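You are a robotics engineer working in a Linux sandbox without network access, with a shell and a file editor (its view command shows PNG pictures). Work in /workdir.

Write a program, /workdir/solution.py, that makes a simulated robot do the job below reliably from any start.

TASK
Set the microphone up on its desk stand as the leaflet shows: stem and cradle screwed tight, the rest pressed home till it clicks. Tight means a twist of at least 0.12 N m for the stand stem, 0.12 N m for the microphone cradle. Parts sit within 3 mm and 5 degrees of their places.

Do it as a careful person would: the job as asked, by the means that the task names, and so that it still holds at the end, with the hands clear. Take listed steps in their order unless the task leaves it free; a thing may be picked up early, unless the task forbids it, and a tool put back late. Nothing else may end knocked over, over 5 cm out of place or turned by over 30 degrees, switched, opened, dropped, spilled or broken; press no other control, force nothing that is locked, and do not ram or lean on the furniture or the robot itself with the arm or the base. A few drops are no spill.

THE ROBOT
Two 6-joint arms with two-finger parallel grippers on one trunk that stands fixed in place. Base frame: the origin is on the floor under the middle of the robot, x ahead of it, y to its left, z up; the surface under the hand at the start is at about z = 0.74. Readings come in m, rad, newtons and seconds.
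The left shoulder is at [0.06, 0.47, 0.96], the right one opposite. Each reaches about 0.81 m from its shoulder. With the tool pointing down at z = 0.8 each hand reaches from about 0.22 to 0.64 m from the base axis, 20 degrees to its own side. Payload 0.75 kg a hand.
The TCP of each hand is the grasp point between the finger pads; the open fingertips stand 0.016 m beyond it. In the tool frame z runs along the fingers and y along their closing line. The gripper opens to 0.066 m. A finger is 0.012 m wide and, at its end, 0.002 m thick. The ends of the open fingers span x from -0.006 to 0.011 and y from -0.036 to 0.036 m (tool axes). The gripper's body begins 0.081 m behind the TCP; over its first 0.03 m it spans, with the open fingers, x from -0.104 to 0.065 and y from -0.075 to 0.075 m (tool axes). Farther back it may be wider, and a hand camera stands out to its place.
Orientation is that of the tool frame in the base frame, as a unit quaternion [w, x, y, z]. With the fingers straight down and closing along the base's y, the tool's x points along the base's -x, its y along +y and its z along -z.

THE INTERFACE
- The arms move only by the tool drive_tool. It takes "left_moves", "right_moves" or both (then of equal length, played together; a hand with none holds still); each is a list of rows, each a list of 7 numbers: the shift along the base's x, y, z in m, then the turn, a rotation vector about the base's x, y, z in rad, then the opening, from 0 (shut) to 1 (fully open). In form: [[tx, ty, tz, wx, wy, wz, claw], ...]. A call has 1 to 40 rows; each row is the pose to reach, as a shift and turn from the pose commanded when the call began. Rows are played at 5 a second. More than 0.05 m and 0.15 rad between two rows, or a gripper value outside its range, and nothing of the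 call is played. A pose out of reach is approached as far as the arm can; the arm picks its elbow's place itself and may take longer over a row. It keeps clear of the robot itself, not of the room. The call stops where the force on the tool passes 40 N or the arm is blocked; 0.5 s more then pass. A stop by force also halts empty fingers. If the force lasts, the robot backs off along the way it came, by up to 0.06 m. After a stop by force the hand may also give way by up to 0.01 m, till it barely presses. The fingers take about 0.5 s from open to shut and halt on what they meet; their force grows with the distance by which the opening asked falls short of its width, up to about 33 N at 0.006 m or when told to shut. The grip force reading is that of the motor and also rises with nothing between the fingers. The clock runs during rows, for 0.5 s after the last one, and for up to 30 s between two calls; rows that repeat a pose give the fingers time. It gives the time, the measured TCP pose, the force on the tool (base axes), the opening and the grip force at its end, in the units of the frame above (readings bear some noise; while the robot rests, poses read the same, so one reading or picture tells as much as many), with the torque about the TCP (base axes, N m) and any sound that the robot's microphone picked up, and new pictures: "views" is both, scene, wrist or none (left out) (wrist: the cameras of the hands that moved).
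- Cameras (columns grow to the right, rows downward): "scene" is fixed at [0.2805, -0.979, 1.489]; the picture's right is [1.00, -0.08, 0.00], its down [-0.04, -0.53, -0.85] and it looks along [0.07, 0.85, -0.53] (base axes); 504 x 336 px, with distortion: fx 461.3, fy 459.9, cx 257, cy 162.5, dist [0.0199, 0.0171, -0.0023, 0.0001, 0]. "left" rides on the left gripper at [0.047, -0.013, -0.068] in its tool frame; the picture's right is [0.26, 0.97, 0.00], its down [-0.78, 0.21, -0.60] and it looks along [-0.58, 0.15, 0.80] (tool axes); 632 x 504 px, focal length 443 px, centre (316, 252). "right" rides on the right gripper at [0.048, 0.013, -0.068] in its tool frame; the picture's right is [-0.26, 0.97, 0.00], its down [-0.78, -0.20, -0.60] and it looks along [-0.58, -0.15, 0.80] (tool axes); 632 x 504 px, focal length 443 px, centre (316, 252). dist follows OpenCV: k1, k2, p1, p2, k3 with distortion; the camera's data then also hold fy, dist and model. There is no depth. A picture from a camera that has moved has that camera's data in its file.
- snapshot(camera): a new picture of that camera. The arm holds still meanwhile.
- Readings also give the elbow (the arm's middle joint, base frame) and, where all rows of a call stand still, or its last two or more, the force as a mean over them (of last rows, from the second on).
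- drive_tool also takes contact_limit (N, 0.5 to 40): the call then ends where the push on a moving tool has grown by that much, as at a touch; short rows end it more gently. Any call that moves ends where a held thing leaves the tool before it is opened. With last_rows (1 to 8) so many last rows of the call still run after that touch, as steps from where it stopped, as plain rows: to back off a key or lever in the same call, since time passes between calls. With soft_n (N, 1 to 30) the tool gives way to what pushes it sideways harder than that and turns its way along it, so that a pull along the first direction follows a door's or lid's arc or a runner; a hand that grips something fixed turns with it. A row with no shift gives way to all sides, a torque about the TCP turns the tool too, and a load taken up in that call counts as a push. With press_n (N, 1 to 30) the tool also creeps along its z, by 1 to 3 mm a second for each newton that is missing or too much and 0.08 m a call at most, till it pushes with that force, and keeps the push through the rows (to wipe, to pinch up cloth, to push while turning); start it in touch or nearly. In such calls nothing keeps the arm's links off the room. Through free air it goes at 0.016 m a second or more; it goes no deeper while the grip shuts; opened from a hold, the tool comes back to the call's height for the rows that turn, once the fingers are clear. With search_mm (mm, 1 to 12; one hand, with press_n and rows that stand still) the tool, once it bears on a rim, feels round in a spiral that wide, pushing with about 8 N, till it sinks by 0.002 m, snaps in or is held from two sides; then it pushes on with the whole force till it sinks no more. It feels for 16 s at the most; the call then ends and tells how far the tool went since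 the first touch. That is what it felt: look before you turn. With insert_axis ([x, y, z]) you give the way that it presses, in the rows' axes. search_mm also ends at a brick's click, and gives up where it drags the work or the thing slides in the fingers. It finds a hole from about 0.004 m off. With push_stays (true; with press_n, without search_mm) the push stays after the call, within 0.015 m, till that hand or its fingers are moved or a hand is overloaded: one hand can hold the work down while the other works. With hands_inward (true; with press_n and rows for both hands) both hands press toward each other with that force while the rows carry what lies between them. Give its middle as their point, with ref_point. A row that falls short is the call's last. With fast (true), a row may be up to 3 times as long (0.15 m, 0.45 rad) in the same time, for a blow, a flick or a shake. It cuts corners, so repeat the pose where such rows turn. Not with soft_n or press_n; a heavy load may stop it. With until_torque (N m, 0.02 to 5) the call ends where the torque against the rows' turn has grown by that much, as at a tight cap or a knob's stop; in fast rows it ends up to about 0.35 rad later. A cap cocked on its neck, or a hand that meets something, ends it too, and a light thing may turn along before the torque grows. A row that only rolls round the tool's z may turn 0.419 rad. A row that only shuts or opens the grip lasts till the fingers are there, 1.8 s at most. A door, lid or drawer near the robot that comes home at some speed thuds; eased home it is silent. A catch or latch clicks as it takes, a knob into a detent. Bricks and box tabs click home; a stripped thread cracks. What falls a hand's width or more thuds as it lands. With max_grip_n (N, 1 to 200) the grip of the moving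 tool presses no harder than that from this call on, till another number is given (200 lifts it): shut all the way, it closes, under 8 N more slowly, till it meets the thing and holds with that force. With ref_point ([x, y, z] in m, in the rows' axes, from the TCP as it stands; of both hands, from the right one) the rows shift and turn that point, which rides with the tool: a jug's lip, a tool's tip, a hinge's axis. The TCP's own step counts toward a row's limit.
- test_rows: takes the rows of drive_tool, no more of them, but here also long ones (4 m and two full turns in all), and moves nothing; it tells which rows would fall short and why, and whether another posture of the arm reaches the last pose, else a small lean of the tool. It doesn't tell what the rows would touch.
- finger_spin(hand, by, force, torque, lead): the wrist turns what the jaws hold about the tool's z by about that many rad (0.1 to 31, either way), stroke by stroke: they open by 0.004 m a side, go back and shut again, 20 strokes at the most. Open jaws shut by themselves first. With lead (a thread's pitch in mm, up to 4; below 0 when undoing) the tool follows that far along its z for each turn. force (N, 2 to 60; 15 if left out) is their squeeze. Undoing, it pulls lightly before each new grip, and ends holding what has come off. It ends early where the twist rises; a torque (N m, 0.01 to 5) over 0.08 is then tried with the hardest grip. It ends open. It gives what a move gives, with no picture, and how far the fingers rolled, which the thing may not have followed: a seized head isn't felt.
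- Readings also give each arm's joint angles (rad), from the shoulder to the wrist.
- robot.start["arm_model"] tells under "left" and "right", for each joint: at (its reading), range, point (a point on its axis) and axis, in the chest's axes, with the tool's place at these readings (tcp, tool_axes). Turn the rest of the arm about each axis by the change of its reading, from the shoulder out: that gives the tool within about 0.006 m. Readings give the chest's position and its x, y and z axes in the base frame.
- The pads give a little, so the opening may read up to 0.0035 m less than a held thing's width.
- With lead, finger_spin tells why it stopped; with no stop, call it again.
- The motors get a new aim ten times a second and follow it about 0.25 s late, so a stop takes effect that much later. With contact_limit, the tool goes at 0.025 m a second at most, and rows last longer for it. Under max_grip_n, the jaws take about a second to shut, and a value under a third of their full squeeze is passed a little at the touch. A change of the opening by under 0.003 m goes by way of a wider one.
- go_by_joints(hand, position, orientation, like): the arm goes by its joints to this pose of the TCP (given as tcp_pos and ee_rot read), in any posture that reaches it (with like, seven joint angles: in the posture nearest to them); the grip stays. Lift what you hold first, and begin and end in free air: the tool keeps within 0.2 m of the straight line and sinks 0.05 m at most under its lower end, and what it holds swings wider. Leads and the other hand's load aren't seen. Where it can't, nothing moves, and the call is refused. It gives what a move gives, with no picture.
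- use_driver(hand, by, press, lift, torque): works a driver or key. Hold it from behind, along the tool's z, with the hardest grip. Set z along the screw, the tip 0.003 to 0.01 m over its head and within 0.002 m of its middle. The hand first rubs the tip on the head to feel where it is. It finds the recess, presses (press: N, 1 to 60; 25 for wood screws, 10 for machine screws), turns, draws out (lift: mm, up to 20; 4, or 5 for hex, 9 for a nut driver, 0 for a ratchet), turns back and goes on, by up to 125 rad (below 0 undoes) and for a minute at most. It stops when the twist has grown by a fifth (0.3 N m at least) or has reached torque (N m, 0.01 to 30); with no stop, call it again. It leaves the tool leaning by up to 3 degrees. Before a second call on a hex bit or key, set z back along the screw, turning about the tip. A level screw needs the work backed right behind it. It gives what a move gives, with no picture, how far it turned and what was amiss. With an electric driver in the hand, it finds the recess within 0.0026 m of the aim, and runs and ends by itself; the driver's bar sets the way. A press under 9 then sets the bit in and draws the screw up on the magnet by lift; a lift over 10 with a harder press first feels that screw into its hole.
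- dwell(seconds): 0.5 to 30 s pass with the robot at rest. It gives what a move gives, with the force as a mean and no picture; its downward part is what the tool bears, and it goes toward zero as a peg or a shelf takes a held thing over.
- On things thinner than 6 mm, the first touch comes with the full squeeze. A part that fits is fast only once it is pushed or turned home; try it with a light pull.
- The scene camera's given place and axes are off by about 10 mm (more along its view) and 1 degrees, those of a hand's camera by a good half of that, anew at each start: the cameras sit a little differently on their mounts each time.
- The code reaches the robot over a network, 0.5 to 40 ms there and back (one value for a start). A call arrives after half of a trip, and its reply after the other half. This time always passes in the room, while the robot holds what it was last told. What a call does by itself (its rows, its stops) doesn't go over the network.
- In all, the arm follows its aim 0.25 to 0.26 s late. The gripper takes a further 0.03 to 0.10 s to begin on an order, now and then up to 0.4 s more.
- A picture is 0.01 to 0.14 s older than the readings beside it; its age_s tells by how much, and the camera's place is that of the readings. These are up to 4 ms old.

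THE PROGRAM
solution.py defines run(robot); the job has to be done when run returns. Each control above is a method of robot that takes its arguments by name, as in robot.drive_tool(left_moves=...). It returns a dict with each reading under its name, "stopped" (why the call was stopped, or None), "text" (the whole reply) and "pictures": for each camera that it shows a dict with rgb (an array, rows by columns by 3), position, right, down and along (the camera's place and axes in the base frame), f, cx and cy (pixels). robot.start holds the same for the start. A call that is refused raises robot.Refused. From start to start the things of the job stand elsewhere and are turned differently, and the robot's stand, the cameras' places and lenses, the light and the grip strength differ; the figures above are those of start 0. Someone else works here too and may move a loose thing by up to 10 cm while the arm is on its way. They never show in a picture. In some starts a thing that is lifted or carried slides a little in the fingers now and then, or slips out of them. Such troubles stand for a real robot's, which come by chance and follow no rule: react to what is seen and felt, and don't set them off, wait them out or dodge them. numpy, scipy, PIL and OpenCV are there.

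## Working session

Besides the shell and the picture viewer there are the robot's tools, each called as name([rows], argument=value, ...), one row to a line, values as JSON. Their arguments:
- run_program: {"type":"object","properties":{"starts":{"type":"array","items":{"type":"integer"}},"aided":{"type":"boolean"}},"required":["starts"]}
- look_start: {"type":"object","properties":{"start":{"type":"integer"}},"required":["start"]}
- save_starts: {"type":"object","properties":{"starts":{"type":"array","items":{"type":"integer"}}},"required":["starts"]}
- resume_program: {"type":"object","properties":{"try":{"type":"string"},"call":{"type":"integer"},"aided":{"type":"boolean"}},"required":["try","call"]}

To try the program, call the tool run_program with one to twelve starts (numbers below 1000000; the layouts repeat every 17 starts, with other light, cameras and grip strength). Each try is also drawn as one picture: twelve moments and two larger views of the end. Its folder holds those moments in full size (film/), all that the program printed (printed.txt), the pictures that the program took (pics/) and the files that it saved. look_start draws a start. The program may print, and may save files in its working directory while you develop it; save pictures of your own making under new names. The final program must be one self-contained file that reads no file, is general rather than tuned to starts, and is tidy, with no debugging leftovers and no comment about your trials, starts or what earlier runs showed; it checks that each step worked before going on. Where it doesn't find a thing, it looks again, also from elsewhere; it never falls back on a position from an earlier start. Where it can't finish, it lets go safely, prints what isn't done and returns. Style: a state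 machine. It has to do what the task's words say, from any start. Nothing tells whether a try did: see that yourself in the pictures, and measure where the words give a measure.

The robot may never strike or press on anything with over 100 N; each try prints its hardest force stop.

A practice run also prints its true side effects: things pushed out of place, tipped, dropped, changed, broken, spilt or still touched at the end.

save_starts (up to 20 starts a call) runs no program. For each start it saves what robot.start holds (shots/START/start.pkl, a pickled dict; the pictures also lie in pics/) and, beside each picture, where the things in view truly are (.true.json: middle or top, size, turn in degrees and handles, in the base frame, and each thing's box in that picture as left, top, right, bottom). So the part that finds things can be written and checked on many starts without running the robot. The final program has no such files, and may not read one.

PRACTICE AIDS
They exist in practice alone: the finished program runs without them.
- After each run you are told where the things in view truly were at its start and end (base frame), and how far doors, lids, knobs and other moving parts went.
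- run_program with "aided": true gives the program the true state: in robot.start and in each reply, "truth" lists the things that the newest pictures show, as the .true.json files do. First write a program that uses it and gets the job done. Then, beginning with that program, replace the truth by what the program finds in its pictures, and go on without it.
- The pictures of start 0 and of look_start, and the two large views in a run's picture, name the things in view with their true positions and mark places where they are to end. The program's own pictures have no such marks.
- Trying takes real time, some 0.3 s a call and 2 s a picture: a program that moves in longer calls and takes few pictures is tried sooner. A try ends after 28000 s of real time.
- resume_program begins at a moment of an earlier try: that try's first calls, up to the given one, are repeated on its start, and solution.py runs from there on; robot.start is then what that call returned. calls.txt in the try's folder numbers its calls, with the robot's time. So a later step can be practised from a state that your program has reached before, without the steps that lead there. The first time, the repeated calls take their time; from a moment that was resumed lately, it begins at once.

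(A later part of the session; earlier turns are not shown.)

```bash
cd /workdir && cat src/80_job*
```

```text
# ---------------------------------------------------------------- the job

LOOSE, ENTERED, FAST, CHECKED = "not put on", "put on but not fast", "fast but not checked", "done"
STIFF_TWIST, TIGHT_TWIST, AMPLE_TWIST = 0.09, 0.19, 0.33
MOST_TROUBLES = 12


class Job:
    """The state machine. Each state is a method that returns the next state; the last returns None."""

    def __init__(self, robot):
        self.robot, self.world = robot, World()
        self.room = Room(self.world)
        self.hands = {side: Hand(robot, side, self.world, self.room) for side in ("right", "left")}
        for side, hand in self.hands.items():
            self.world.add(View(side, robot.start["pictures"][side], hand.q, hand.width))
        self.scout = Scout(self.world, self.room, self.hands)
        self.planner = Planner(self.world, self.room, self.hands)
        self.stage = dict.fromkeys(PARTS, LOOSE)
        self.name = self.hand = self.lie = self.missing = None
        self.stiff, self.troubles_in_hand, self.misses, self.silent_presses = False, 0, [], 0
        self.troubles = dict.fromkeys([None, *PARTS], 0)

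    def run(self):
        state = self.survey
        while state:
            try:
                state = state()
            except Exception as trouble:
                print("Trouble:", trouble)
                self.missing = getattr(trouble, "missing", self.missing)
                self.troubles[self.name] += getattr(trouble, "weight", 1)
                state = self.recover if self.troubles[self.name] < 2 * MOST_TROUBLES else self.finish

    # ---- helpers

    @property
    def part(self):
        return PARTS[self.name]

    @property
    def opening(self):
        """How far the fingers open to let go of the held part."""
        return min(FULL_OPENING, self.hand.width + 0.031)

    def seat(self):
        return self.world.where("base") @ self.part.seat

    def off_seat(self, q=None):
        """The part's pose in the axes of its seat; if it is held, also for another posture of the arm."""
        T, side = self.world.where(self.name), self.world.held_by(self.name)
        if side:
            T = self.world.tool(side, self.hands[side].q if q is None else q) @ T
        return inverse(self.seat()) @ T

    def is_on(self, highest=None):
        """Whether the part is over its seat, and past the rim or else not over a given height."""
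        *across, height = self.off_seat()[:3, 3]
        highest = highest or (self.part.entry + self.part.inside) / 2 - 0.3 * MM
        return np.hypot(*across) < 4.5 * MM and -4 * MM < height < highest

    def over_seat(self, height):
        """The pose that the held part is to have at a height over its seat."""
        return self.seat() @ pose(height * Z) @ self.lie

    def aim(self, height):
        return self.over_seat(height) @ inverse(self.world.where(self.name))

    def reach_for(self, hand, name, hold, opening, distance=BACK_OFF):
        """Brings the open fingers round a thing, looking at it from close by first."""
        hand.grip(opening)
        hand.travel(hand.joints(hand.eased(standing_off(self.world.where(name) @ hold, distance)), np.zeros(6)))
        self.scout.glance(hand, name)
        hand.move(hand.eased(backed(self.world.where(name) @ hold, distance / 2)))
        hand.settle(self.world.where(name) @ hold, PAD, within=2 * MM)

    def close_on(self, hand, name, hold):
        """Looks once more, centres the fingers and grips."""
        self.scout.glance(hand, name)
        hand.settle(self.world.where(name) @ hold, PAD)
        hand.grip(0)
        if not -0.0045 < hand.width - width_in(name, hold) < 0.002:
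            raise Trouble(f"the fingers did not close on the {name}")

    def line_up(self, offset):
        """Brings the held part to just over the rim, at an offset from the middle."""
        self.lie[:3, 3] = offset
        for _ in range(3):
            self.hand.settle(self.aim(self.part.entry + 4 * MM), self.world.where(self.name)[:3, 3], 0.8 * MM, 0.004)
            self.scout.glance(self.hand, self.name, "base")
            if np.linalg.norm((self.off_seat()[:3, 3] - offset)[:2]) < 1.2 * MM:
                break

    def take_over(self, hand):
        """Notes that the part now goes with the hand."""
        self.hand, self.troubles_in_hand, self.misses, hand.clicked = hand, 0, [], False
        self.world.put(self.name, inverse(hand.tool) @ self.world.where(self.name), IN_HAND, hand.side)

    def let_go(self):
        """Leaves the part on the stand."""
        hand, height = self.hand, np.clip(self.off_seat()[2, 3], 0, self.part.entry)
        hand.push(0.5)
        self.world.put(self.name, self.seat() @ pose(height * Z, self.lie[:3, :3]), ON_STAND)
        hand.grip(self.opening)
        hand.back_off(BACK_OFF)

    def set_down(self):
        """Lowers the held part on to a free spot of the table till it bears, and leaves it there."""
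        world, hand = self.world, self.scout.use(self.hand)
        T = self.planner.put_down(hand, self.name)
        hand.travel(hand.joints(shifted(T, SET_DOWN_FROM * Z) @ inverse(world.where(self.name)), np.zeros(6)))
        world.refit(hand.view(), self.name)
        hand.clicked = False
        hand.lower(shifted(T, -0.015 * Z), 3)
        hand.push(0.5)
        world.put(self.name, shifted(T, (hand.tool @ world.where(self.name) - T)[:3, 3] * [1, 1, 0]),
                  ON_TABLE if lean_of(T) < 0.1 else FALLEN, spread=2)
        hand.grip(hand.width + GAP)
        hand.back_off(BACK_OFF)

    # ---- states

    def survey(self):
        self.scout.survey()
        return self.choose

    def choose(self):
        """Picks the next step from what is done and what is in hand."""
        self.name = next((name for name, stage in self.stage.items() if stage != CHECKED), None)
        if not self.name or self.troubles[self.name] > MOST_TROUBLES:
            return self.finish
        if self.world.lost:
            return self.find
        if self.world.held_by(self.name):
            return self.carry if self.troubles_in_hand < 3 else self.put_down
        stage = self.stage[self.name]
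        if stage == FAST:
            return self.check
        if self.part.turning_height and self.planner.upright_ease(self.world.where("base")) < 0.2 * (stage == LOOSE):
            return self.draw_base_near
        return self.screw if stage == ENTERED and self.part.turning_height else self.pick

    def find(self):
        for name in sorted(self.world.lost, key=lambda name: name != "base"):
            self.scout.find(name)
        if self.world.rest(self.name) != ON_STAND:
            self.stage[self.name] = LOOSE
        elif self.stage[self.name] == LOOSE and self.is_on():
            self.stage[self.name] = ENTERED
        return self.choose

    def draw_base_near(self):
        """Slides the base a little, so that an upright hand reaches over it."""
        world, shift = self.world, self.planner.base_shift()
        hand, hold = self.planner.drag(shift)
        opening = width_in("base", hold) + GAP
        self.reach_for(self.scout.use(hand), "base", hold, opening)
        self.close_on(hand, "base", hold)
        start = hand.tool
        hand.settle(shifted(start, shift), step=0.004, within=1.5 * MM)
        for name in ["base"] + [self.name] * (world.rest(self.name) == ON_STAND):
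            world.renew(name, hand.tool @ inverse(start) @ world.where(name))
        hand.grip(opening)
        hand.back_off(BACK_OFF)
        self.scout.glance(hand, "base")
        return self.choose

    def pick(self):
        hand, hold = self.planner.pick(self.name)
        opening = opening_for(self.name, hold, lean_of(self.world.where(self.name)) > 0.5)
        self.reach_for(self.scout.use(hand), self.name, hold, opening)
        self.close_on(hand, self.name, hold)
        self.take_over(hand)
        if self.stage[self.name] == ENTERED:
            self.lie = pose(R=spin(2, yaw_of(self.off_seat())))
            return self.press
        hand.move(shifted(hand.tool, LIFT * Z), step=0.006)
        self.scout.glance(hand, self.name)
        return self.carry

    def put_down(self):
        """Puts the part down in order to take it up in a better way."""
        self.troubles[self.name] += 1
        self.set_down()
        return self.choose

    def hand_over(self):
        giver, opening = self.hand, self.opening
        taker = next(hand for hand in self.hands.values() if hand is not giver)
        if not (plan := self.planner.hand_over(giver, taker, self.name)):
            return self.put_down
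        posture, hold = plan
        giver.travel(posture)
        self.scout.glance(giver, self.name)
        held = self.world.things[self.name]
        self.world.put(self.name, giver.tool @ self.world.where(self.name), HELD_OUT)
        try:
            self.reach_for(taker, self.name, hold, opening_for(self.name, hold))
            self.close_on(taker, self.name, hold)
        except Exception as trouble:
            self.world.things[self.name] = held
            raise Trouble(f"the {self.name} was not handed over: {trouble}")
        giver.grip(opening)
        self.take_over(taker)
        giver.back_off(BACK_OFF)
        self.scout.glance(taker, self.name)
        self.troubles[self.name] += 1
        return self.choose

    def carry(self):
        """Brings the held part over its partner."""
        hand, part = self.hand, self.part
        self.lie = self.planner.place(hand, self.name)
        if self.lie is None:
            return self.hand_over if self.name == "shield" else self.put_down
        mouth = apply(self.seat(), grid([-0.012, 0.012], [-0.012, 0.012], part.entry + np.array([-0.02, -0.01, 0])))
        self.scout.peek(self.scout.use(hand), self.aim(part.entry + HOVER), "base", mouth)
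        hand.travel(hand.joints(self.aim(part.entry + HOVER)))
        self.scout.glance(hand, self.name, "base")
        return self.enter

    def enter(self):
        """Lowers the held part past its partner's rim, and tries again close by where it meets the rim."""
        hand, part = self.hand, self.part
        hand.clicked = False
        for _ in range(8):
            if self.planner.place(hand, self.name) is None:
                raise Trouble(f"the {self.name} has slid in the fingers")
            eye = (inverse(self.seat()) @ hand.tool @ self.world.mount(hand.side))[:3, 3]
            self.line_up(likeliest_hole([self.off_seat(q)[:3, 3] for q in self.misses], eye))
            self.misses += hand.lower(self.over_seat(part.inside - 2 * MM), 5)[:1]
            self.scout.glance(hand, self.name, "base")
            if self.is_on():
                self.stage[self.name], self.lie[:2, 3] = ENTERED, self.off_seat()[:2, 3] / 2
                return self.start_thread if part.turning_height else self.press
            hand.move(shifted(hand.tool, max(0.004, part.entry + 0.004 - self.off_seat()[2, 3]) * Z))
        raise Trouble(f"the {self.name} does not go on")

    def start_thread(self):
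        """Gives the part its first bit of a turn, so that it stays on when let go."""
        hand, turns = self.hand, pose(R=spin(2, -0.07 * np.arange(9)))
        tools = self.over_seat(self.off_seat()[2, 3]) @ turns @ inverse(self.world.where(self.name))
        passed = backed(tools), backed(tools, BACK_OFF / 2)
        good = self.planner.rate(hand, tools, passed, self.opening, (self.name,)) > 0.15
        count = max(1, np.argmin(np.r_[good & within_range(hand.joints(tools)), False]))
        hand.follow(hand.joints(tools[:count]), 4)
        self.lie, self.stiff = self.lie @ turns[count - 1], False
        self.let_go()
        return self.choose

    def screw(self):
        """Turns the part down stroke by stroke with an upright hand, till it is tight."""
        stroke = self.planner.stroke(self.name)
        if not stroke:
            return self.draw_base_near
        hand, first, last, way_in = stroke
        width = SHAPES[self.name].width(self.part.turning_height)
        opening = min(width + GAP, FULL_OPENING)

        def hold(roll):
            T = self.world.where(self.name)
            q = self.planner.upright_posture(hand, self.name, T) + [0, 0, 0, 0, 0, roll]
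            return inverse(T) @ self.world.tool(hand.side, q) @ pose(-1.5 * MM * X)

        self.reach_for(self.scout.use(hand), self.name, hold(way_in), opening, HIGH_BACK_OFF)
        for _ in range(int(45 / (last - first))):
            hand.roll(first - hand.q[5], 0.3)
            self.scout.glance(hand, self.name, "base")
            if not self.is_on(self.part.entry + 2 * MM):
                raise Missing(self.name)
            hand.settle(self.world.where(self.name) @ hold(first), PAD)
            hand.grip(0)
            if abs(hand.width - width) > 0.0045:
                raise Trouble(f"the fingers did not close on the {self.name}")
            if not self.stiff:
                hand.push(6)
                self.stiff = bool(hand.roll(last - first, 0.1, until_torque=0.1)["stopped"])
            tight = self.stiff and self.tighten(hand, last + 0.1)
            hand.push(0.5)
            hand.grip(opening)
            if tight:
                self.stage[self.name] = FAST
                hand.roll(way_in - hand.q[5], 0.3)
                hand.back_off(HIGH_BACK_OFF)
                return self.check
        raise Trouble(f"the {self.name} does not come tight")

    def tighten(self, hand, last):
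        """Twists on in small steps up to the last roll, pressing the base to the table. Returns whether it is tight."""
        hand.push(10)
        twists = [0, 0]
        while hand.q[5] < last:
            hand.roll(0.05, 0.1, hold=3)
            twists.append(hand.twist)
            if np.mean(twists[-2:]) > AMPLE_TWIST or sum(twist > TIGHT_TWIST for twist in twists) >= 8:
                return True
            if len(twists) > 7 and np.mean(twists[-4:]) < STIFF_TWIST:
                self.stiff = False
                break
        return False

    def press(self):
        """Pushes the part down till it clicks."""
        hand = self.hand
        hand.lower(self.over_seat(-0.008), 20)
        if not hand.clicked:
            self.scout.glance(hand, self.name, "base")
            if not self.is_on():
                self.stage[self.name] = LOOSE
                raise Trouble(f"the {self.name} has missed its place")
        hand.push(6)
        self.let_go()
        self.silent_presses = 0 if hand.clicked else self.silent_presses + 1
        if self.silent_presses % 3:
            raise Trouble(f"the {self.name} did not click")
        self.stage[self.name] = FAST
        return self.check

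    def check(self):
        """Looks whether the part sits in its place."""
        self.scout.inspect(self.name)
        T = self.off_seat()
        if np.linalg.norm(T[:3, 3]) > 2.5 * MM or lean_of(T) > 0.07:
            self.stage[self.name] = ENTERED
            raise Trouble(f"the {self.name} is not in its place")
        self.world.fix(self.name, "base", self.part.seat)
        self.stage[self.name] = CHECKED
        return self.choose

    def recover(self):
        """Gets the hands clear after a failed step and notes what has gone missing."""
        world, name = self.world, self.name
        if name is None:
            return self.survey
        for hand in sorted(self.hands.values(), key=lambda hand: bool(hand.load)):
            if hand.load:
                hand.grip(0)
            if hand.has_dropped:
                place = (hand.tool @ hand.load[1])[:3, 3]
                world.lose(name, np.r_[place[:2], TABLE])
                self.stage[name] = LOOSE
            if not hand.load:
                hand.clear_out()
            elif self.stage[name] == ENTERED:
                self.let_go()
            else:
                self.troubles_in_hand += 1
                hand.withdraw(0.03 * Z)
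        doubtful = [self.missing]
        if world.rest(name) != ON_STAND:
            doubtful.append(name)
        elif self.missing in ("base", name):
            doubtful = ["base", name]
        for thing in doubtful:
            if thing in world.things and not world.held_by(thing):
                world.lose(thing, world.where(thing)[:3, 3])
        self.missing = None
        return self.choose

    def finish(self):
        """Puts down what is still held, takes the hands away and tells how the job stands."""
        for hand in sorted(self.hands.values(), key=lambda hand: not hand.load):
            steps = [self.set_down, hand.lower_load, hand.clear_out] if hand.load else []
            for step in steps + [lambda: self.scout.park(hand)]:
                try:
                    step()
                except Exception as trouble:
                    print("Trouble:", trouble)
        left = [f"the {name} is {stage}" for name, stage in self.stage.items() if stage != CHECKED]
        print("Not done: " + "; ".join(left) + "." if left else "The microphone is set up.")


def run(robot):
    Job(robot).run()
```

```bash
cd /workdir && cat src/50_world*
```

```text
# ---------------------------------------------------------------- what is known of the arms and the things

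ARM_ERROR = np.r_[4 * MM, 4 * MM, 4 * MM, 0.006, 0.006, 0.01,
                  np.radians([0.8, 0.6, 0.7, 2.5, 1.6, 2.5]),
                  5 * MM, 5 * MM, 7 * MM, 0.008, 0.008, 0.008]
ARM_INDEX = {"left": np.arange(18), "right": np.arange(18, 36)}
VIEW_ERROR = np.array([0.25 * MM] * 3 + [0.0006] * 3)
SEEN, CLEARLY_SEEN, SURELY_SEEN = 0.22, 0.34, 0.45
DECISIVE = 9
FRESH = np.array([7, 7, 0.2, 0.25, 0.25, 3])


def doubt(across, up=0.1 * MM, lean=0.001, yaw=0.001):
    """How far off a pose may be, along and about its own axes."""
    return np.array([across, across, up, lean, lean, yaw])


ON_TABLE, ON_STAND, IN_HAND, HELD_OUT, FALLEN = "on the table", "on the stand", "in a hand", "held out", "fallen"
UNREST = {
    ON_TABLE: doubt(1.5 * MM, 0.5 * MM, 0.004, 0.012),
    ON_STAND: doubt(1.2 * MM, 2 * MM, 0.006),
    IN_HAND: doubt(1.2 * MM, 1.5 * MM, 0.012, 0.03),
    HELD_OUT: doubt(2 * MM, 3 * MM, 0.02, 0.05),
    FALLEN: doubt(2 * MM, 0.5 * MM, 0.012, 0.04),
}
SHIFTS = {
    ON_TABLE: grid(*[range(-8, 9, 4)] * 2, [0]) * MM,
    ON_STAND: grid(*[[-4, 0, 4]] * 2, range(-8, 9, 4)) * MM,
    IN_HAND: np.vstack([grid(*[[-3, 0, 3]] * 2, [-4, 0]), grid([0], [0], range(-50, 10, 4))]) * MM,
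    HELD_OUT: grid(*[range(-8, 9, 4)] * 2, range(-12, 13, 4)) * MM,
    FALLEN: grid(*[range(-10, 11, 4)] * 2, [0]) * MM,
}
SWIVELS = pose(R=spin(2, np.linspace(-0.3, 0.3, 8)))
SLIDES = np.array([pose(PAD + (x, 0, z), spin(1, angle)) @ pose(-PAD)
                   for x, z, angle in grid([-0.005, 0, 0.005], [0, 0.005], [-0.36, -0.24, -0.12, 0.12, 0.24, 0.36])])


@dataclass(eq=False)
class Spot:
    """A pose that a thing kept for a while: in the room, or in the axes of the tool on one side."""
    guess: np.ndarray
    index: np.ndarray
    rest: str
    side: str


class World:
    """A joint estimate of both arms' errors (stand, joint zeros, camera mount) and of the things' poses."""

    def __init__(self):
        self.views, self.mounts = [], {}
        self.forget()

    def forget(self):
        self.x, self.spread = np.zeros(36), np.tile(ARM_ERROR, 2)
        self.things, self.lost = {}, {}
        for view in self.views:
            view.sightings, view.block = {}, None

    def stand(self, side):
        return pose(SHOULDER[side]) @ twist(self.x[ARM_INDEX[side][:6]]) @ pose(-SHOULDER[side])

    def zeros(self, side):
        return self.x[ARM_INDEX[side][6:12]]

    def tool(self, side, q):
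        return self.stand(side) @ chain(side, q + self.zeros(side))[0]

    def joints(self, side, T, near=np.zeros(6)):
        return solve_joints(side, inverse(self.stand(side)) @ T, near) - self.zeros(side)

    def mount(self, side):
        return self.mounts[side] @ twist(self.x[ARM_INDEX[side][12:]])

    def camera(self, view):
        return self.tool(view.side, view.q) @ view.on_tool @ twist(self.x[ARM_INDEX[view.side][12:]])

    def new_spot(self, T, rest, side, spread):
        if rest in (ON_TABLE, ON_STAND):
            T = pose([*T[:2, 3], TABLE if rest == ON_TABLE else T[2, 3]], spin(2, yaw_of(T)))
        self.x, self.spread = np.r_[self.x, np.zeros(6)], np.r_[self.spread, UNREST[rest] * spread]
        return Spot(T, len(self.x) - 6 + np.arange(6), rest, side)

    def put(self, name, T, rest=ON_TABLE, side=None, spread=1.0):
        """Gives a thing a spot of its own. That of a fallen thing is level and at its middle."""
        spot = pose(SHAPES[name].middle(T)) if rest == FALLEN else T
        self.things[name] = self.new_spot(spot, rest, side, spread), inverse(spot) @ T

    def fix(self, name, to, offset):
        self.things[name] = self.things[to][0], offset

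    def group(self, name):
        """A thing and all that is fixed together with it, each with its pose in their spot's axes."""
        return {other: offset for other, (spot, offset) in self.things.items() if spot is self.things[name][0]}

    def renew(self, name, T, spread=1.0):
        """Gives a thing's whole group a new spot."""
        old = self.things[name][0]
        spot = self.new_spot(T, old.rest, old.side, spread)
        self.things.update({other: (spot, offset) for other, offset in self.group(name).items()})
        return spot

    def lose(self, name, place):
        """Forgets a thing's group, except where it was last and how it hangs together."""
        group = self.group(name)
        self.lost[name] = place, {other: inverse(group[name]) @ offset for other, offset in group.items()}
        for other in group:
            del self.things[other]

    def spot_pose(self, spot):
        return spot.guess @ twist(self.x[spot.index])

    def where(self, name):
        """A thing's pose in the room, or in the tool's axes while it is held."""
        spot, offset = self.things[name]
        return self.spot_pose(spot) @ offset

    def rest(self, name):
        return self.things[name][0].rest if name in self.things else None

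    def held_by(self, name):
        return self.things[name][0].side

    def solids(self, without=()):
        standing = [name for name in self.things if name not in without and not self.held_by(name)]
        return Solids.join(SHAPES[name].solids.placed(self.where(name)) for name in standing)

    def add(self, view):
        self.mounts.setdefault(view.side, view.on_tool)
        view.mask_fingers(self.mount(view.side))
        self.views.append(view)
        for old in self.views[-25:-24]:
            old.maps = {}
        return view

    def linearise(self, view, tolerance):
        """A view's share of the normal equations, with the view's own small pose error taken out."""
        side = view.side
        camera, mount, stand = self.camera(view), self.mount(side), self.stand(side)
        _, points, axes = chain(side, view.q + self.zeros(side))
        moves = np.hstack([adjoint(pose(SHOULDER[side])),
                           adjoint(stand) @ np.hstack([np.cross(points, axes), axes]).T, adjoint(camera)])
        spots = [spot for spot in view.sightings if spot]
        index = np.concatenate([ARM_INDEX[side]] + [spot.index for spot in spots])
        H = np.diag(np.r_[np.zeros(len(index)), VIEW_ERROR ** -2])
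        g = np.zeros(len(H))
        for spot, seen in view.sightings.items():
            J = np.zeros((6, len(H)))
            T = self.spot_pose(spot) if spot else pose()
            if spot and not spot.side:
                J[:, :18] = -adjoint(inverse(T)) @ moves
                J[:, -6:] = J[:, 12:18]
                T = inverse(camera) @ T
            else:
                T = inverse(mount) @ T
                J[:, 12:18] = -adjoint(inverse(T))
            if spot:
                first = 18 + 6 * spots.index(spot)
                J[:, first:first + 6] = np.eye(6)
            d = untwist(inverse(seen.T) @ T)
            seen.misfit = (d - seen.best) @ seen.H @ (d - seen.best)
            weight = 1 / (1 + seen.misfit / tolerance)
            H += weight * J.T @ seen.H @ J
            g += weight * J.T @ (seen.b - seen.H @ d)
        share = H[:-6, -6:] @ np.linalg.inv(H[-6:, -6:])
        return index, H[:-6, :-6] - share @ H[-6:, :-6], g[:-6] - share @ g[-6:], self.x[index]

    def solve(self, tolerance=60.0):
        H, g = np.diag(self.spread ** -2), -self.x / self.spread ** 2
        for view in self.views:
            if not view.block or np.abs(self.x[view.block[0]] - view.block[3]).max() > 0.001:
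                view.block = self.linearise(view, tolerance)
            index, block, pull, at = view.block
            H[np.ix_(index, index)] += block
            g[index] += pull - block @ (self.x[index] - at)
        self.x = self.x + np.linalg.solve(H, g)

    def before_camera(self, view, name):
        """The pose of a thing's spot in a camera's axes."""
        spot = self.things[name][0]
        return inverse(self.mount(view.side) if spot.side else self.camera(view)) @ self.spot_pose(spot)

    def edges(self, view, name, T):
        """The edges that a thing's group shows when its spot is at T before the camera, in the spot's axes."""
        mount, group = self.mount(view.side), self.group(name)
        solids = {other: SHAPES[other].solids.placed((T if other in group else self.before_camera(view, other)) @ offset)
                  for other, (spot, offset) in self.things.items() if spot.side in (None, view.side)}
        edges = []
        for member, offset in group.items():
            points, tangents, kinds = SHAPES[member].outline(inverse(T @ offset)[:3, 3])
            near = apply(T @ offset, points)
            others = Solids.join(solid for other, solid in solids.items() if other != member)
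            seen = ~(others.hides(np.zeros(3), near) | fingers_hide(view.width, mount[:3, 3], apply(mount, near)))
            edges.append((apply(offset, points[seen]), tangents[seen] @ offset[:3, :3].T, kinds[seen]))
        return [np.concatenate(x) for x in zip(*edges)]

    def follow(self, view, name, T, reaches, loose):
        """Pulls a spot before the camera on to the edges in one picture. Returns the last Sighting or None."""
        seen, start = None, T
        for reach in reaches:
            seen = view.measure(T, *self.edges(view, name, T), reach, loose, untwist(inverse(T) @ start))
            if not seen:
                break
            T = seen.pose
        return seen

    def observe(self, views, reaches=(5, 4, 3)):
        """Fits all things that stand in the room to the views and updates the estimate."""
        standing = {spot: name for name, (spot, _) in self.things.items() if not spot.side}
        for reach in reaches:
            for view in views:
                view.sightings, view.block = {}, None
                for spot, name in standing.items():
                    T = self.before_camera(view, name)
                    far = reach * np.linalg.norm(T[:3, 3]) / view.focal
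                    seen = self.follow(view, name, T, [reach], doubt(far, far, 0.02, 0.05))
                    if seen and seen.quality > SEEN:
                        view.sightings[spot] = seen
            self.solve()

    def in_view(self, view, name):
        T = self.before_camera(view, name)
        pixels, _, usable = view.edge_pixels(T, *self.edges(view, name, T)[:2])
        return (usable & ((pixels > 8) & (pixels < view.size - 8)).all(1)).sum() >= 40

    def quality(self, view, name):
        """How well a thing's edges show in a view about where it is believed to be (None if out of sight)."""
        seen = self.follow(view, name, self.before_camera(view, name), (5, 3), doubt(0.5 * MM, 0.3 * MM, 0.003, 0.01))
        return seen.quality if seen and seen.count >= 30 else None

    def shows(self, views, name):
        """The usual quality of a thing in those views that have it in sight, or None."""
        qualities = [quality for view in views if (quality := self.quality(view, name)) is not None]
        return np.median(qualities) if qualities else None

    def likely_poses(self, view, name):
        """Poses before the camera to which a thing's spot may have been shifted, turned or have slid in the fingers."""
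        spot, expected = self.things[name][0], self.before_camera(view, name)
        poses = [expected @ pose(SHIFTS[spot.rest])]
        if name == "base":
            poses.append(expected @ SWIVELS)
        if spot.side:
            poses.append(inverse(self.mount(spot.side)) @ SLIDES @ self.spot_pose(spot))
        return np.vstack(poses)

    def refit(self, view, name):
        """Fits a thing anew to a close view, also some way off where it is expected. Returns whether it shows."""
        spot, expected = self.things[name][0], self.before_camera(view, name)
        loose, camera = UNREST[spot.rest], self.spot_pose(spot) @ inverse(expected)
        guess = spot.guess if spot.rest == IN_HAND else self.spot_pose(spot)

        def merit(seen):
            off = untwist(inverse(expected) @ seen.pose) / loose
            return seen.support - min(off @ off / 3, DECISIVE)

        def ranked(starts, reaches):
            fits = (self.follow(view, name, T, reaches, loose) for T in starts)
            return sorted(filter(None, fits), key=merit, reverse=True)

        rough = ranked(self.likely_poses(view, name), (12, 7))[:4]
        fits = ranked([expected] + [seen.pose for seen in rough], (7, 5, 3))
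        if not fits or fits[0].quality < SEEN:
            return False
        best = fits[0]
        moved = best.surprise(inverse(camera) @ guess, loose) > (16 if spot.side else 36)
        spot = self.renew(name, camera @ best.pose if moved else guess)
        self.x[spot.index] = untwist(inverse(spot.guess) @ camera @ best.pose)
        view.sightings[spot], view.block = best, None
        self.solve()
        return True

    def fit_mount(self, views):
        """Finds where a camera sits from the fingers, which stay put in its pictures while all else moves."""
        stack = np.array([view.rgb for view in views])
        light = stack.max((0, 3))
        dark = cv2.morphologyEx(np.uint8(light < 0.55 * np.percentile(light, 75)), cv2.MORPH_OPEN, round_kernel(3))
        plain = np.full_like(stack[0], 200)
        for contour in sorted(cv2.findContours(dark, cv2.RETR_EXTERNAL, cv2.CHAIN_APPROX_SIMPLE)[0],
                              key=cv2.contourArea)[-2:]:
            cv2.fillConvexPoly(plain, cv2.convexHull(contour), (30, 30, 30))
        still = self.add(copy.copy(views[-1]))
        for image, reaches in ((plain, (70, 50, 30, 20, 10, 6)), (stack.mean(0), (4, 3))):
            still.rgb, still.maps = image, {}
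            for reach in reaches:
                mount = self.mount(still.side)
                seen = still.measure(inverse(mount), *still.finger_outline(mount), reach, ARM_ERROR[12:] * 2)
                still.sightings, still.block = {None: seen}, None
                self.solve(np.inf)
        for view in views:
            view.mask_fingers(self.mount(view.side))
        return seen.quality > 0.3

    def spot_disc(self, view):
        """Looks for the base as a dark disc on the wood, which works while the camera's pose is still rough."""
        step, corner = 0.004, np.array([0.15, -0.5, TABLE + 0.006])
        cells = corner + step * grid(np.arange(150), np.arange(250), [0])
        back = inverse(self.camera(view))
        pixels = view.project(apply(back, cells))
        wood, shown = view.lookup(view.wood(), pixels)
        red = view.lookup(view.rgb[..., 0], pixels)[0]
        dark = ~wood & (red < 0.75 * np.median(red[wood & shown]) if (wood & shown).any() else False)
        wood, dark, shown = (np.float32(x & shown).reshape(150, 250) for x in (wood, dark, shown))
        radius = np.hypot(*np.mgrid[-20:21, -20:21]) * step
        best, found = 0.6, None
        for scale in (0.86, 0.93, 1.0, 1.07, 1.15):
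            score = 1.0
            for image, inner, outer in ((dark, 0.035, 0.055), (wood, 0.061, 0.07)):
                kernel = np.float32((radius > inner * scale) & (radius < outer * scale))
                share = [cv2.filter2D(x, -1, kernel / kernel.sum(), borderType=cv2.BORDER_CONSTANT)
                         for x in (image, shown)]
                score = score * share[0] / np.maximum(share[1], 0.7)
            if score.max() > best:
                best, found = score.max(), back @ pose(cells[score.argmax()] - 0.006 * scale * Z)
                found[:3, 3] /= scale
        if found is None:
            return None
        mount = self.mount(view.side)
        for reach in (10, 8, 6, 4, 3, 3):
            edges = SHAPES["disc"].outline(inverse(found)[:3, 3])
            shown = ~fingers_hide(view.width, mount[:3, 3], apply(mount @ found, edges[0]))
            seen = view.measure(found, *(x[shown] for x in edges), reach, doubt(0.01, 0.01, 0.03))
            if not seen:
                return None
            found = seen.pose
        return seen if seen.quality > 0.5 and seen.count > 50 else None

    def anchor(self, views):
        """A first correction of the arms from the base's disc alone. Returns the views that agree on it."""
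        discs = {view: seen for view in views if (seen := self.spot_disc(view))}
        if len(discs) < 4:
            return []
        middle = np.median([(self.camera(view) @ seen.T)[:3, 3] for view, seen in discs.items()], 0)
        self.put("base", pose(middle), spread=FRESH * [5, 5, 1, 1, 1, 0.01])
        for view, seen in discs.items():
            view.sightings = {self.things["base"][0]: seen}
        for tolerance in (1e4, 3e3, 1e3, 300, 100, 30, 30):
            for view in discs:
                view.block = None
            self.solve(tolerance)
        return [view for view, seen in discs.items() if seen.misfit < 150]

    def scan(self, shape, views, poses, reach):
        """How well the views show a shape's edges at each of some poses with about the same axes."""
        total, count = np.zeros(len(poses)), np.zeros(len(poses))
        tiles = np.round((poses[:, :2, 3] - poses[:, :2, 3].mean(0)) / 0.07) @ [1000, 1]
        for view in views:
            before = inverse(self.camera(view)) @ poses
            for tile in np.unique(tiles):
                inside = np.flatnonzero(tiles == tile)
                T = pose(before[inside, :3, 3].mean(0), before[0, :3, :3])
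                if (np.abs(view.project(T[:3, 3]) - view.centre) > view.size * 0.8).any():
                    continue
                points, tangents, _ = shape.outline(inverse(T)[:3, 3])
                _, normals, usable = view.edge_pixels(T, points, tangents)
                keep = np.flatnonzero(usable)
                keep = keep[np.linspace(0, len(keep) - 1, min(len(keep), 70)).astype(int)]
                pixels = view.project(apply(np.float32(before[inside]), np.float32(points[keep])))
                edge, shown = view.lookup(view.edge_maps(reach), pixels, direction_bin(normals[keep]))
                total[inside] += (edge * shown).sum(1) / max(len(keep), 1) / 100
                count[inside] += shown.sum(1) / max(len(keep), 1)
        return total / (count + 0.15 * len(views))

    def free_places(self, middle, span, step):
        """Points within span of the middle on which a thing may rest: on the free table or on the base."""
        cells = middle * [1, 1, 0] + grid(*(np.arange(-s, s + 1e-6, step) for s in span), [TABLE])
        solids = self.solids()
        cells[solids.distance(cells + DISC_TOP / 2 * Z) < 0, 2] += DISC_TOP
        room = solids.distance(cells + 0.01 * Z)
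        return cells[room >= min(0.008, room.max())]

    def search(self, shape, views, stances, cells, reach=3, count=1):
        """The few unlike poses, of all stances at all cells, at which the views show a shape best."""
        poses = shifted(stances[:, None], cells)
        scores = np.array([self.scan(shape, views, row, reach) for row in poses])
        best = []
        for _ in range(count):
            best.append(poses.reshape(-1, 4, 4)[scores.argmax()])
            scores[np.abs((poses - best[-1])[..., :3, 2:] * [0.03, 1]).max((2, 3)) < 0.02] = -1
        return best

    def polish(self, shape, views, T, random):
        """Improves the rough pose of a resting thing by random trials in ever smaller steps."""
        middle, lean = pose(shape.height / 2 * Z), min(0.15, 0.02 / shape.height)
        level, solids = (T @ middle)[2, 2:], self.solids()
        for size in np.geomspace(1, 0.12, 14):
            step = random.normal(size=(6, 200)) * np.linspace(0, 1.5 * size, 200)
            R = spin(0, lean * step[3]) @ spin(1, lean * step[4]) @ spin(2, 0.3 * bool(shape.tubes) * step[5])
            trials = T @ middle @ pose(0.007 * step[:3].T, R) @ inverse(middle)
            raised = np.abs((trials @ middle)[:, 2, 2:] - level) @ [0.2, 3] * (0.2 if shape.tubes else 1)
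            sunk = solids.distance((trials @ middle)[:, :3, 3]) < 0
            T = trials[np.argmax(self.scan(shape, views, trials, 5 if size > 0.4 else 3) - raised - sunk)]
        return T
```

```bash
cd /workdir && cat src/60_room* src/72_scout*
```

```text
# ---------------------------------------------------------------- keeping clear of things

FINGER_BALLS = np.array([[1, 1, 12.5, 2.5], [7, 1, 12.5, 2.5], [-1, 3.5, 5, 4], [7, 3.5, 5, 4],
                         [-3, 6, -6, 6], [8, 6, -6, 6], [-6, 10.5, -22, 9], [8, 10.5, -22, 9],
                         [-9, 15, -40, 13], [9, 15, -40, 13], [-10, 14, -62, 14], [10, 14, -62, 14]]) * MM
BODY_BALLS = np.array([[x, y, -96, 16] for x in (-14, 14) for y in (-62, -38, -13, 13, 38, 62)]
                      + [[-83, 0, -105, 32], [-45, 0, -115, 26], [52, 0, -77, 22], [38, 0, -102, 20],
                         [0, 0, -128, 36], [0, 0, -165, 34], [0, 0, -200, 34]]) * MM
LOAD_BALLS = {
    "stem": [[0, 0, 12, 15], [0, 0, 35, 10], [0, 0, 55, 10], [0, 0, 73, 9]],
    "cradle": [[0, 0, 12, 15], [0, 0, 31, 25]],
    "body": [[0, 0, z, 16] for z in (14, 36, 58, 80, 104)],
    "grille": [[0, 0, 17, 20], [0, 0, 34, 19]],
    "shield": ([[0, 0, 14, 7], [0, 0, 33, 11], [0, 0, 54, 11]] + [[0, 0, z, 6] for z in range(75, 170, 15)]
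               + [[0, 34 * np.cos(a), 209 + 34 * np.sin(a), 9] for a in np.arange(14) * np.pi / 7]),
}
ROBOT_BODY = Solids([pose((-0.12, 0, 0.6)), pose((-0.2, 0, 1.2))] + [pose(p) for p in SHOULDER.values()],
                    [(0.3, 0.7, 0.235), (0.2, 0.25, 0.5), (0.08, 0.08, 0.12), (0.08, 0.08, 0.12)],
                    [False, False, True, True])
CLUTTER_CORNER, CLUTTER_STEP, CLUTTER_CELLS = np.array([0.1, -0.7, TABLE + 0.005]), 0.01, (80, 141, 34)


def travel_length(change):
    return np.linalg.norm(change * [0.6, 0.6, 0.45, 0.2, 0.2, 0.1], axis=-1)


def passable_part(a, b, passable):
    """The postures on the straight way from a to b up to the first that is not passable, and whether b is reached."""
    Q = np.linspace(a, b, 2 + int(travel_length(b - a) / 0.012))[1:]
    good = passable(Q)
    return Q[:np.argmin(np.r_[good, False])], good.all()


def connect(ends, targets, passable):
    """Grows a tree of ways from each end toward the targets. Returns the first way on which they meet, or None."""
    trees = [[[end]] for end in ends]

    def grow(tree, target):
        way = tree[np.argmin(travel_length(np.array([way[-1] for way in tree]) - target))]
        Q, reached = passable_part(way[-1], target, passable)
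        Q = Q if reached else Q[:len(Q) * 3 // 4]
        tree += [way + [q] for q in Q[::-8]]
        return way + list(Q[-1:]), reached

    for i, target in enumerate([ends[0], *targets]):
        one, _ = grow(trees[i % 2], target)
        other, met = grow(trees[1 - i % 2], one[-1])
        if met:
            return (one + other[-2::-1])[::-1 if i % 2 else 1]
    return None


def shorten(path, passable):
    """Cuts the corners of a way."""
    points = [q for a, b in zip(path, path[1:]) for q in np.linspace(a, b, 2 + int(travel_length(b - a) / 0.05))[1:]]
    short = [path[0]]
    while points:
        far = next((i for i in range(len(points) - 1, 0, -1) if passable_part(short[-1], points[i], passable)[1]), 0)
        short.append(points[far])
        points = points[far + 1:]
    return short


class Room:
    """Distances from an arm to the table, the job's things, the other arm and whatever else stands about."""

    def __init__(self, world):
        self.world, self.hands, self.clutter, self.free = world, {}, None, False
        self.random = np.random.default_rng(1)

    def map_clutter(self, views):
        """Counts as taken all space up to 0.18 m over the table through which no view saw bare wood."""
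        world = self.world
        cells = CLUTTER_CORNER + CLUTTER_STEP * grid(*map(np.arange, CLUTTER_CELLS[:2] + (18,)))
        free = self.free | (world.solids().distance(cells) < 0.03) | (cells[:, 0] < 0.22)
        for view in views:
            near = apply(inverse(world.camera(view)), cells)
            bare = cv2.morphologyEx(np.uint8(view.wood()), cv2.MORPH_OPEN, round_kernel(4)) > 0
            wood, shown = view.lookup(bare, view.project(near))
            free |= wood & shown & (near[:, 2] > 0.05)
        self.free = free
        height = (np.cumsum(free.reshape(CLUTTER_CELLS[:2] + (18,)), 2) == 0).sum(2)
        height = ndimage.grey_closing(ndimage.grey_opening(height, 2), 4)
        taken = np.arange(CLUTTER_CELLS[2]) < height[..., None]
        self.clutter = (ndimage.distance_transform_edt(~taken) - ndimage.distance_transform_edt(taken)) * CLUTTER_STEP

    def arm_solids(self, side, q, width):
        """An arm from its elbow on, as boxes and a cylinder."""
        T, points, _ = chain(side, q + self.world.zeros(side))
        along = unit(points[4] - points[2])
        forearm = pose((points[2] + points[4]) / 2, rot(unit(np.cross(Z, along)) * np.arccos(along[2])))
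        blocks = np.array([[2, -2, 13, 14, 17], [0, -50, 22, 28, 31], [-20, -105, 96, 78, 30],
                           [50, -80, 25, 25, 25], [0, -175, 38, 38, 60]]) * MM
        blocks[:2, 3] += width / 2
        solids = Solids([*(T @ pose(blocks[:, :1] * X + blocks[:, 1:2] * Z)), forearm],
                        [*blocks[:, 2:], (0.04, 0.04, 0.18)], [False] * 5 + [True])
        return solids.placed(self.world.stand(side))

    def other_arm(self, side):
        """The other arm as it stands, with what it holds."""
        hand = next(hand for hand in self.hands.values() if hand.side != side)
        solids = self.arm_solids(hand.side, hand.q, hand.width)
        return solids + SHAPES[hand.load[0]].solids.placed(hand.tool @ hand.load[1]) if hand.load else solids

    def unsure(self):
        """The space in which the missing things may stand."""
        lost = self.world.lost.values()
        heights = [max(offset[2, 3] + SHAPES[name].height for name, offset in group.items()) for _, group in lost]
        return Solids([pose(place) for place, _ in lost], [(0.14, 0.14, h) for h in heights], [True] * len(lost))

    def clearance(self, side, Q, width, load=None, touching=(), extra=Solids()):
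        """The least distance to any obstacle in each posture.

        load is a held thing's name and its pose in the tool's axes. The fingers' ends and the load may
        come near the things named in touching, and near the table if "table" is among them.
        """
        world = self.world
        good = within_range(Q)
        out = np.full(len(Q), -1.0)
        if not good.any():
            return out
        T, points, _ = chain(side, Q[good] + world.zeros(side))
        finger = FINGER_BALLS + [0, width / 2, 0, 0]
        balls = np.vstack([finger, finger * [1, -1, 1, 1], BODY_BALLS])
        is_load = np.zeros(len(balls), bool)
        if load:
            held = np.array(LOAD_BALLS[load[0]]) * MM
            balls = np.vstack([balls, np.c_[apply(load[1], held[:, :3]), held[:, 3]]])
            is_load = np.arange(len(balls)) >= len(is_load)
        forearm = points[:, 4:5] + np.linspace(0.15, 1, 6)[:, None] * (points[:, 2:3] - points[:, 4:5])
        centres = apply(world.stand(side), np.concatenate([apply(T, balls[:, :3]), forearm], 1))
        radii, is_load = np.r_[balls[:, 3], [0.036] * 6], np.r_[is_load, [False] * 6]
        may_touch = is_load | np.r_[balls[:, 2] > -0.05, [False] * 6]
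        distance = centres[..., 2] - TABLE
        if "table" in touching:
            distance[:, may_touch] = np.where(is_load, 1, radii + 0.005 + 2 * (distance - radii))[:, may_touch]
        away = [*touching, load and load[0]]
        touched = [name for name in world.things if name not in touching or name == away[-1]]
        for solids, which in ((world.solids(away) + ROBOT_BODY + extra, slice(None)),
                              (world.solids(touched), ~may_touch)):
            some = centres[:, which]
            distance[:, which] = np.minimum(distance[:, which], solids.distance(some.reshape(-1, 3)).reshape(some.shape[:2]))
        if self.clutter is None:
            other = centres[..., 2] - (TABLE + 0.26)
        else:
            index = np.moveaxis((centres - CLUTTER_CORNER) / CLUTTER_STEP, -1, 0)
            other = ndimage.map_coordinates(self.clutter, index, order=1, mode="nearest")
            other += np.maximum(index[2] - CLUTTER_CELLS[2], 0) * CLUTTER_STEP + 0.01 * may_touch
        out[good] = (np.minimum(distance, other) - radii).min(1)
        return out

    def detours(self, side, ends, count):
        """Random postures about the way between two, most of them higher and nearer to the shoulder."""
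        world, random = self.world, self.random
        along = np.clip(random.uniform(-0.3, 1.3, (count, 1)), 0, 1)
        Q = ends[0] + along * (ends[1] - ends[0])
        first, last = world.tool(side, ends)
        turn = unrot(last[:3, :3] @ first[:3, :3].T)
        T = pose(first[:3, 3] + along * (last - first)[:3, 3], np.array([rot(a * turn) for a in along]) @ first[:3, :3])
        T[::2] = world.tool(side, Q[::2])
        reach = random.uniform(0.02, 0.3, (count, 1))
        shift = reach * unit(random.normal(size=(count, 3)) * 0.7 + Z * 0.8
                             + 0.4 * unit(SHOULDER[side] - T[:, :3, 3]) - 0.4 * T[:, :3, 2])
        yaw, pitch = random.normal(size=(2, count)) * reach[:, 0] * 2
        Q = world.joints(side, pose(T[:, :3, 3] + shift, spin(2, yaw) @ T[:, :3, :3] @ spin(1, pitch / 2)), Q)
        return Q[within_range(Q)]

    def route(self, side, start, goal, width, load=None):
        """Postures between which straight moves of the joints are clear, or None. A load is tipped little."""
        world = self.world
        ends = np.array([np.clip(start, JOINT_LOW + 1e-3, JOINT_HIGH - 1e-3), goal])
        tools = world.tool(side, ends)
        extra = self.other_arm(side) + self.unsure()
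        at_ends = self.clearance(side, ends, width, load, (), extra)

        def passable(Q):
            T = world.tool(side, Q)
            gone = np.linalg.norm(T[:, None, :3, 3] - tools[:, :3, 3], axis=2)
            needed = np.minimum(margin, (at_ends - 0.002 + 8 * margin * gone).min(1))
            good = self.clearance(side, Q, width, load, (), extra) >= needed
            return good & (lean_of(T @ load[1]) < lean_of(tools @ load[1]).max() + tip) if load else good

        for margin, tip in ((0.018, 0.35), (0.018, 0.8), (0.01, 1.6)):
            Q = self.detours(side, ends, 600)
            if path := connect(ends, Q[passable(Q)][:200], passable):
                return shorten(shorten(path, passable)[::-1], passable)[::-1]
        return None
# ---------------------------------------------------------------- finding the things

WORK_MIDDLE = np.array([0.46, 0.0, TABLE])
WORK_SPAN = (0.24, 0.32)


def turned(step, end=2 * np.pi):
    return pose(R=spin(2, np.arange(0, end, step)))


class Scout:
    """Chooses where to look from, and finds the things."""

    def __init__(self, world, room, hands):
        self.world, self.room, self.hands = world, room, hands
        self.random = np.random.default_rng(2)

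    def park(self, hand):
        side = np.sign(SHOULDER[hand.side][1])
        goal = hand.joints(pose((0.26, 0.48 * side, TABLE + 0.37), pointing(-0.9 * side, 0.2)), np.zeros(6))
        if np.abs(goal - hand.q).max() > 0.1:
            hand.travel(goal)

    def use(self, hand):
        """Gets the other hand out of the way."""
        for other in self.hands.values():
            if other is not hand:
                self.park(other)
        return hand

    def overviews(self, hand, aim, ranges, count=4000):
        """Clear postures from which the camera looks down at about the aim."""
        toward = aim - SHOULDER[hand.side]
        heading = np.arctan2(toward[1], toward[0]) + self.random.uniform(-1.3, 1.3, count)
        along = pointing(heading, self.random.uniform(0.15, 0.85, count))[..., 2]
        R = pointing(heading, np.arccos(-along[:, 2]), self.random.uniform(-1.1, 1.1, count))
        R = R @ spin(2, yaw_of(self.world.mount(hand.side)))
        distance = self.random.uniform(*ranges, (count, 1))
        eyes = aim + self.random.normal(size=(count, 3)) * [0.2, 0.2, 0] * distance - along * distance
        Q = hand.joints(pose(eyes, R) @ inverse(self.world.mount(hand.side)), np.zeros(6))[eyes[:, 0] > 0.2]
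        Q = Q[within_range(Q) & (Q[:, 4] > 0.35) & (np.abs(Q[:, 3]) < 1.3) & (Q[:, 2] > 0.55)][:600]
        return Q[self.room.clearance(hand.side, Q, hand.width, hand.load, extra=self.room.unsure()) > 0.025]

    def tour(self, hand, aim, cells, seen, count, ranges):
        """Takes pictures of the aim from unlike postures, covering the cells that were seen least."""
        if not hand.load and hand.claw < 1:
            hand.grip(FULL_OPENING)
        Q = self.overviews(hand, aim, ranges)
        if not len(Q):
            return []
        tools = self.world.tool(hand.side, Q)
        covered = hand.sees(tools, cells)
        centred = hand.sees(tools, aim + grid([-0.05, 0.05], [-0.05, 0.05], [0.01])).mean(1)
        views, weight = [], [2, 2, 1.5, 1.5, 1.5, 0.7]
        for _ in range(count):
            earlier = np.array([view.q for view in self.world.views[-20:] if view.side == hand.side] + [hand.q])
            unlike = np.linalg.norm((Q[:, None] - earlier) * weight, axis=2)
            gain = covered @ 0.5 ** seen / (0.5 ** seen).sum()
            best = np.argmax(2 * gain + 0.5 * np.minimum(unlike.min(1), 1.6) - 0.12 * unlike[:, -1] + 2 * centred)
            hand.travel(Q[best])
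            views.append(hand.view())
            seen += covered[best]
        return views

    def survey(self):
        """Looks the table over with both hands, corrects the arms' readings and finds the things."""
        world = self.world
        world.forget()
        aim, views = WORK_MIDDLE, []
        offsets = grid(*(np.linspace(-s, s, 9) for s in WORK_SPAN), [0.03])
        seen = np.zeros(len(offsets))
        for hand in self.hands.values():
            self.use(hand)
            own = []
            for count in (2, 5):
                own += self.tour(hand, aim, aim * [0, 1, 0] + WORK_MIDDLE + offsets, seen, count, (0.34, 0.52))
                discs = [(world.camera(view) @ disc.T)[:3, 3] for view in views + own if (disc := world.spot_disc(view))]
                aim = np.r_[np.median(discs, 0)[:2], TABLE] if discs else aim
            if not world.fit_mount(own):
                raise Trouble(f"the {hand.side} camera does not show its fingers")
            views += own
        agreed = world.anchor(views)
        if min(sum(view.side == side for view in agreed) for side in self.hands) < 4:
            raise Missing("base")
        place = world.where("base")[:3, 3]
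        del world.things["base"]
        world.put("base", world.search(SHAPES["base"], views, turned(0.1), place[None])[0], spread=FRESH)
        world.observe(views)
        middle = WORK_MIDDLE + place * Y
        for name in ("shield", "cradle", "grille", "body", "stem"):
            world.lost[name] = middle, dict.fromkeys([name] + ["holder"] * (name == "shield"), pose())
            self.adopt(name, views, self.best_fit(name, views, [self.standing(name, views, middle, WORK_SPAN)]), CLEARLY_SEEN)
        world.observe(views, (3,))
        self.room.map_clutter(views)

    def standing(self, name, views, middle, span):
        """The likeliest pose of a thing that stands upright within span of the middle, and what it rests on."""
        world = self.world
        rough = SHAPES[{"shield": "rod", "base": "disc"}.get(name, name)]
        T, = world.search(rough, views, pose()[None], world.free_places(middle, span, 0.004))
        if rough is not SHAPES[name]:
            T, = world.search(SHAPES[name], views, turned(0.05), T[:3, 3] + grid(*[[-0.002, 0, 0.002]] * 2, [0]))
        return T, ON_TABLE if T[2, 3] == TABLE else FALLEN

    def guesses(self, name, views, middle, span):
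        """The ways in which a missing thing may have come to rest: upright, in its holder, on the stand or fallen."""
        world, shape = self.world, SHAPES[name]
        yield self.standing(name, views, middle, span)
        if name == "shield" and "holder" in world.things:
            yield world.where("holder"), ON_STAND
        if name in PARTS and "base" in world.things and PARTS[name].partner in world.group("base"):
            heights = grid([0], [0], np.arange(0, PARTS[name].entry + 0.003, 0.002))
            yield world.search(shape, views, world.where("base")[None] @ PARTS[name].seat, heights)[0], ON_STAND
        for pitch in FALLEN_PITCHES.get(name, ()):
            stances = turned(0.26 if pitch < np.pi else 7) @ shape.stance(pitch)
            for T in world.search(shape, views, stances, world.free_places(middle, span, 0.006), 5, 6):
                yield world.polish(shape, views, T, self.random), FALLEN

    def best_fit(self, name, views, guesses):
        """Fits a missing thing to the views from each guess. Returns the best fit's quality, pose and rest."""
        world, fits = self.world, []
        known = dict(world.things)
        for T, rest in guesses:
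            self.suppose(name, views, T, rest)
            fits.append((world.shows(views, name) or 0, world.where(name), rest))
            world.things = dict(known)
        world.observe(views, (4,))
        return max(fits, key=lambda fit: fit[0])

    def suppose(self, name, views, T, rest):
        world = self.world
        world.put(name, T, rest, spread=FRESH if rest == ON_TABLE else 4)
        for other, offset in world.lost[name][1].items():
            if rest == ON_TABLE or name == "base":
                world.fix(other, name, offset)
        world.observe(views, (5, 4))

    def adopt(self, name, views, fit, least):
        """Notes a missing thing's place if the fit's quality is at least so good."""
        if fit[0] > least:
            self.suppose(name, views, *fit[1:])
            del self.world.lost[name]
        return fit[0] > least

    def look_round(self, name, aim, span, count, ranges, turn=0):
        """Takes pictures of the table about an aim and fits a missing thing to them. Returns the views and the fit."""
        hands = sorted(self.hands.values(), key=lambda hand: (bool(hand.load), np.linalg.norm(SHOULDER[hand.side] - aim)))
        cells = aim + grid(*[np.linspace(-span, span, 7)] * 2, [0.03])
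        views = self.tour(self.use(hands[turn]), aim, cells, np.zeros(len(cells)), count, ranges)
        if not views:
            return views, (0,)
        self.world.observe(views)
        return views, self.best_fit(name, views, self.guesses(name, views, aim, (span, span)))

    def find(self, name):
        """Looks for a missing thing, from farther afield each time, and checks from close by what looks like it."""
        middle = np.r_[self.world.lost[name][0][:2], TABLE]
        for attempt, span in enumerate((0.15, 0.22, 0.35)):
            views, fit = self.look_round(name, middle, span, 3 + attempt, (0.3 + 0.03 * attempt, 0.48), attempt % 2)
            if fit[0] > SEEN:
                place = SHAPES[name].middle(fit[1])
                self.world.lost[name] = np.r_[place[:2], self.world.lost[name][0][2]], self.world.lost[name][1]
                if fit[0] < SURELY_SEEN or fit[2] == FALLEN:
                    near = 0.18 + SHAPES[name].height / 2
                    close, check = self.look_round(name, np.r_[place[:2], TABLE], 0.036, 3, (near, near + 0.1))
                    views, fit = views + close, check if close else fit
                if self.adopt(name, views, fit, (SEEN + CLEARLY_SEEN) / 2):
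                    return self.room.map_clutter(views)
        raise NotFound(f"the {name} cannot be found")

    def inspect(self, name):
        """Looks at a part on the stand from two sides, and whether the things about are still in their places."""
        world, T = self.world, self.world.where(name)
        hand = min(self.hands.values(), key=lambda hand: np.linalg.norm(hand.tool[:3, 3] - T[:3, 3]))
        points = np.vstack([T[:3, 3] + grid([0], [0], [0, 0.05]), apply(world.where("base"), grid([-0.04, 0.06], [-0.04, 0.04], [0.01]))])
        views = self.tour(hand, points[:3].mean(0), points, np.zeros(len(points)), 2, (0.24, 0.34))
        if not views:
            raise Trouble(f"the {name} cannot be looked at")
        self.fit(views[0], "base", name)
        world.observe(views, (4, 3))
        if (world.shows(views, name) or 0) < SEEN:
            raise Missing(name)
        for other in set(world.things) - {"holder", name, *world.group("base")}:
            if (world.shows(views, other) or 1) < SEEN / 2:
                world.lose(other, world.where(other)[:3, 3])

    def peek(self, hand, T, name, points):
        """Looks past the load at points of a thing, from a clear pose near to a tool pose."""
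        shift = self.random.normal(size=(3000, 3)) * self.random.uniform(0, 0.06, (3000, 1))
        pitch, yaw = self.random.uniform(-0.1, 0.7, 3000), self.random.normal(size=3000) * 0.15
        tools = pose(T[:3, 3] + shift, spin(2, yaw) @ T[:3, :3] @ spin(1, pitch))
        Q = hand.joints(tools, hand.joints(T, np.zeros(6)))
        steep = np.minimum(unit((tools @ self.world.mount(hand.side))[:, :3, 3] - points.mean(0))[:, 2], 0.8)
        score = hand.sees(tools, points).mean(1) + 1.2 * steep
        score -= 3 * np.linalg.norm(shift, axis=1) + 0.4 * np.hypot(pitch, yaw)
        best = np.argsort(np.where(within_range(Q) & (Q[:, 2] > 0.5), -score, 9))[:400]
        clear = self.room.clearance(hand.side, Q[best], hand.width, hand.load) > 0.015
        if not clear.any():
            raise Trouble(f"the {name} cannot be looked at")
        hand.travel(Q[best[clear][0]])
        self.glance(hand, name, hand.load[0])

    def glance(self, hand, *names):
        """Takes a close picture and fits a thing to it, and the others named if they are in view."""
        self.fit(hand.view(), *names)

    def fit(self, view, *names):
        for name in names:
            if (name == names[0] or self.world.in_view(view, name)) and not self.world.refit(view, name):
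                raise Missing(name)
```

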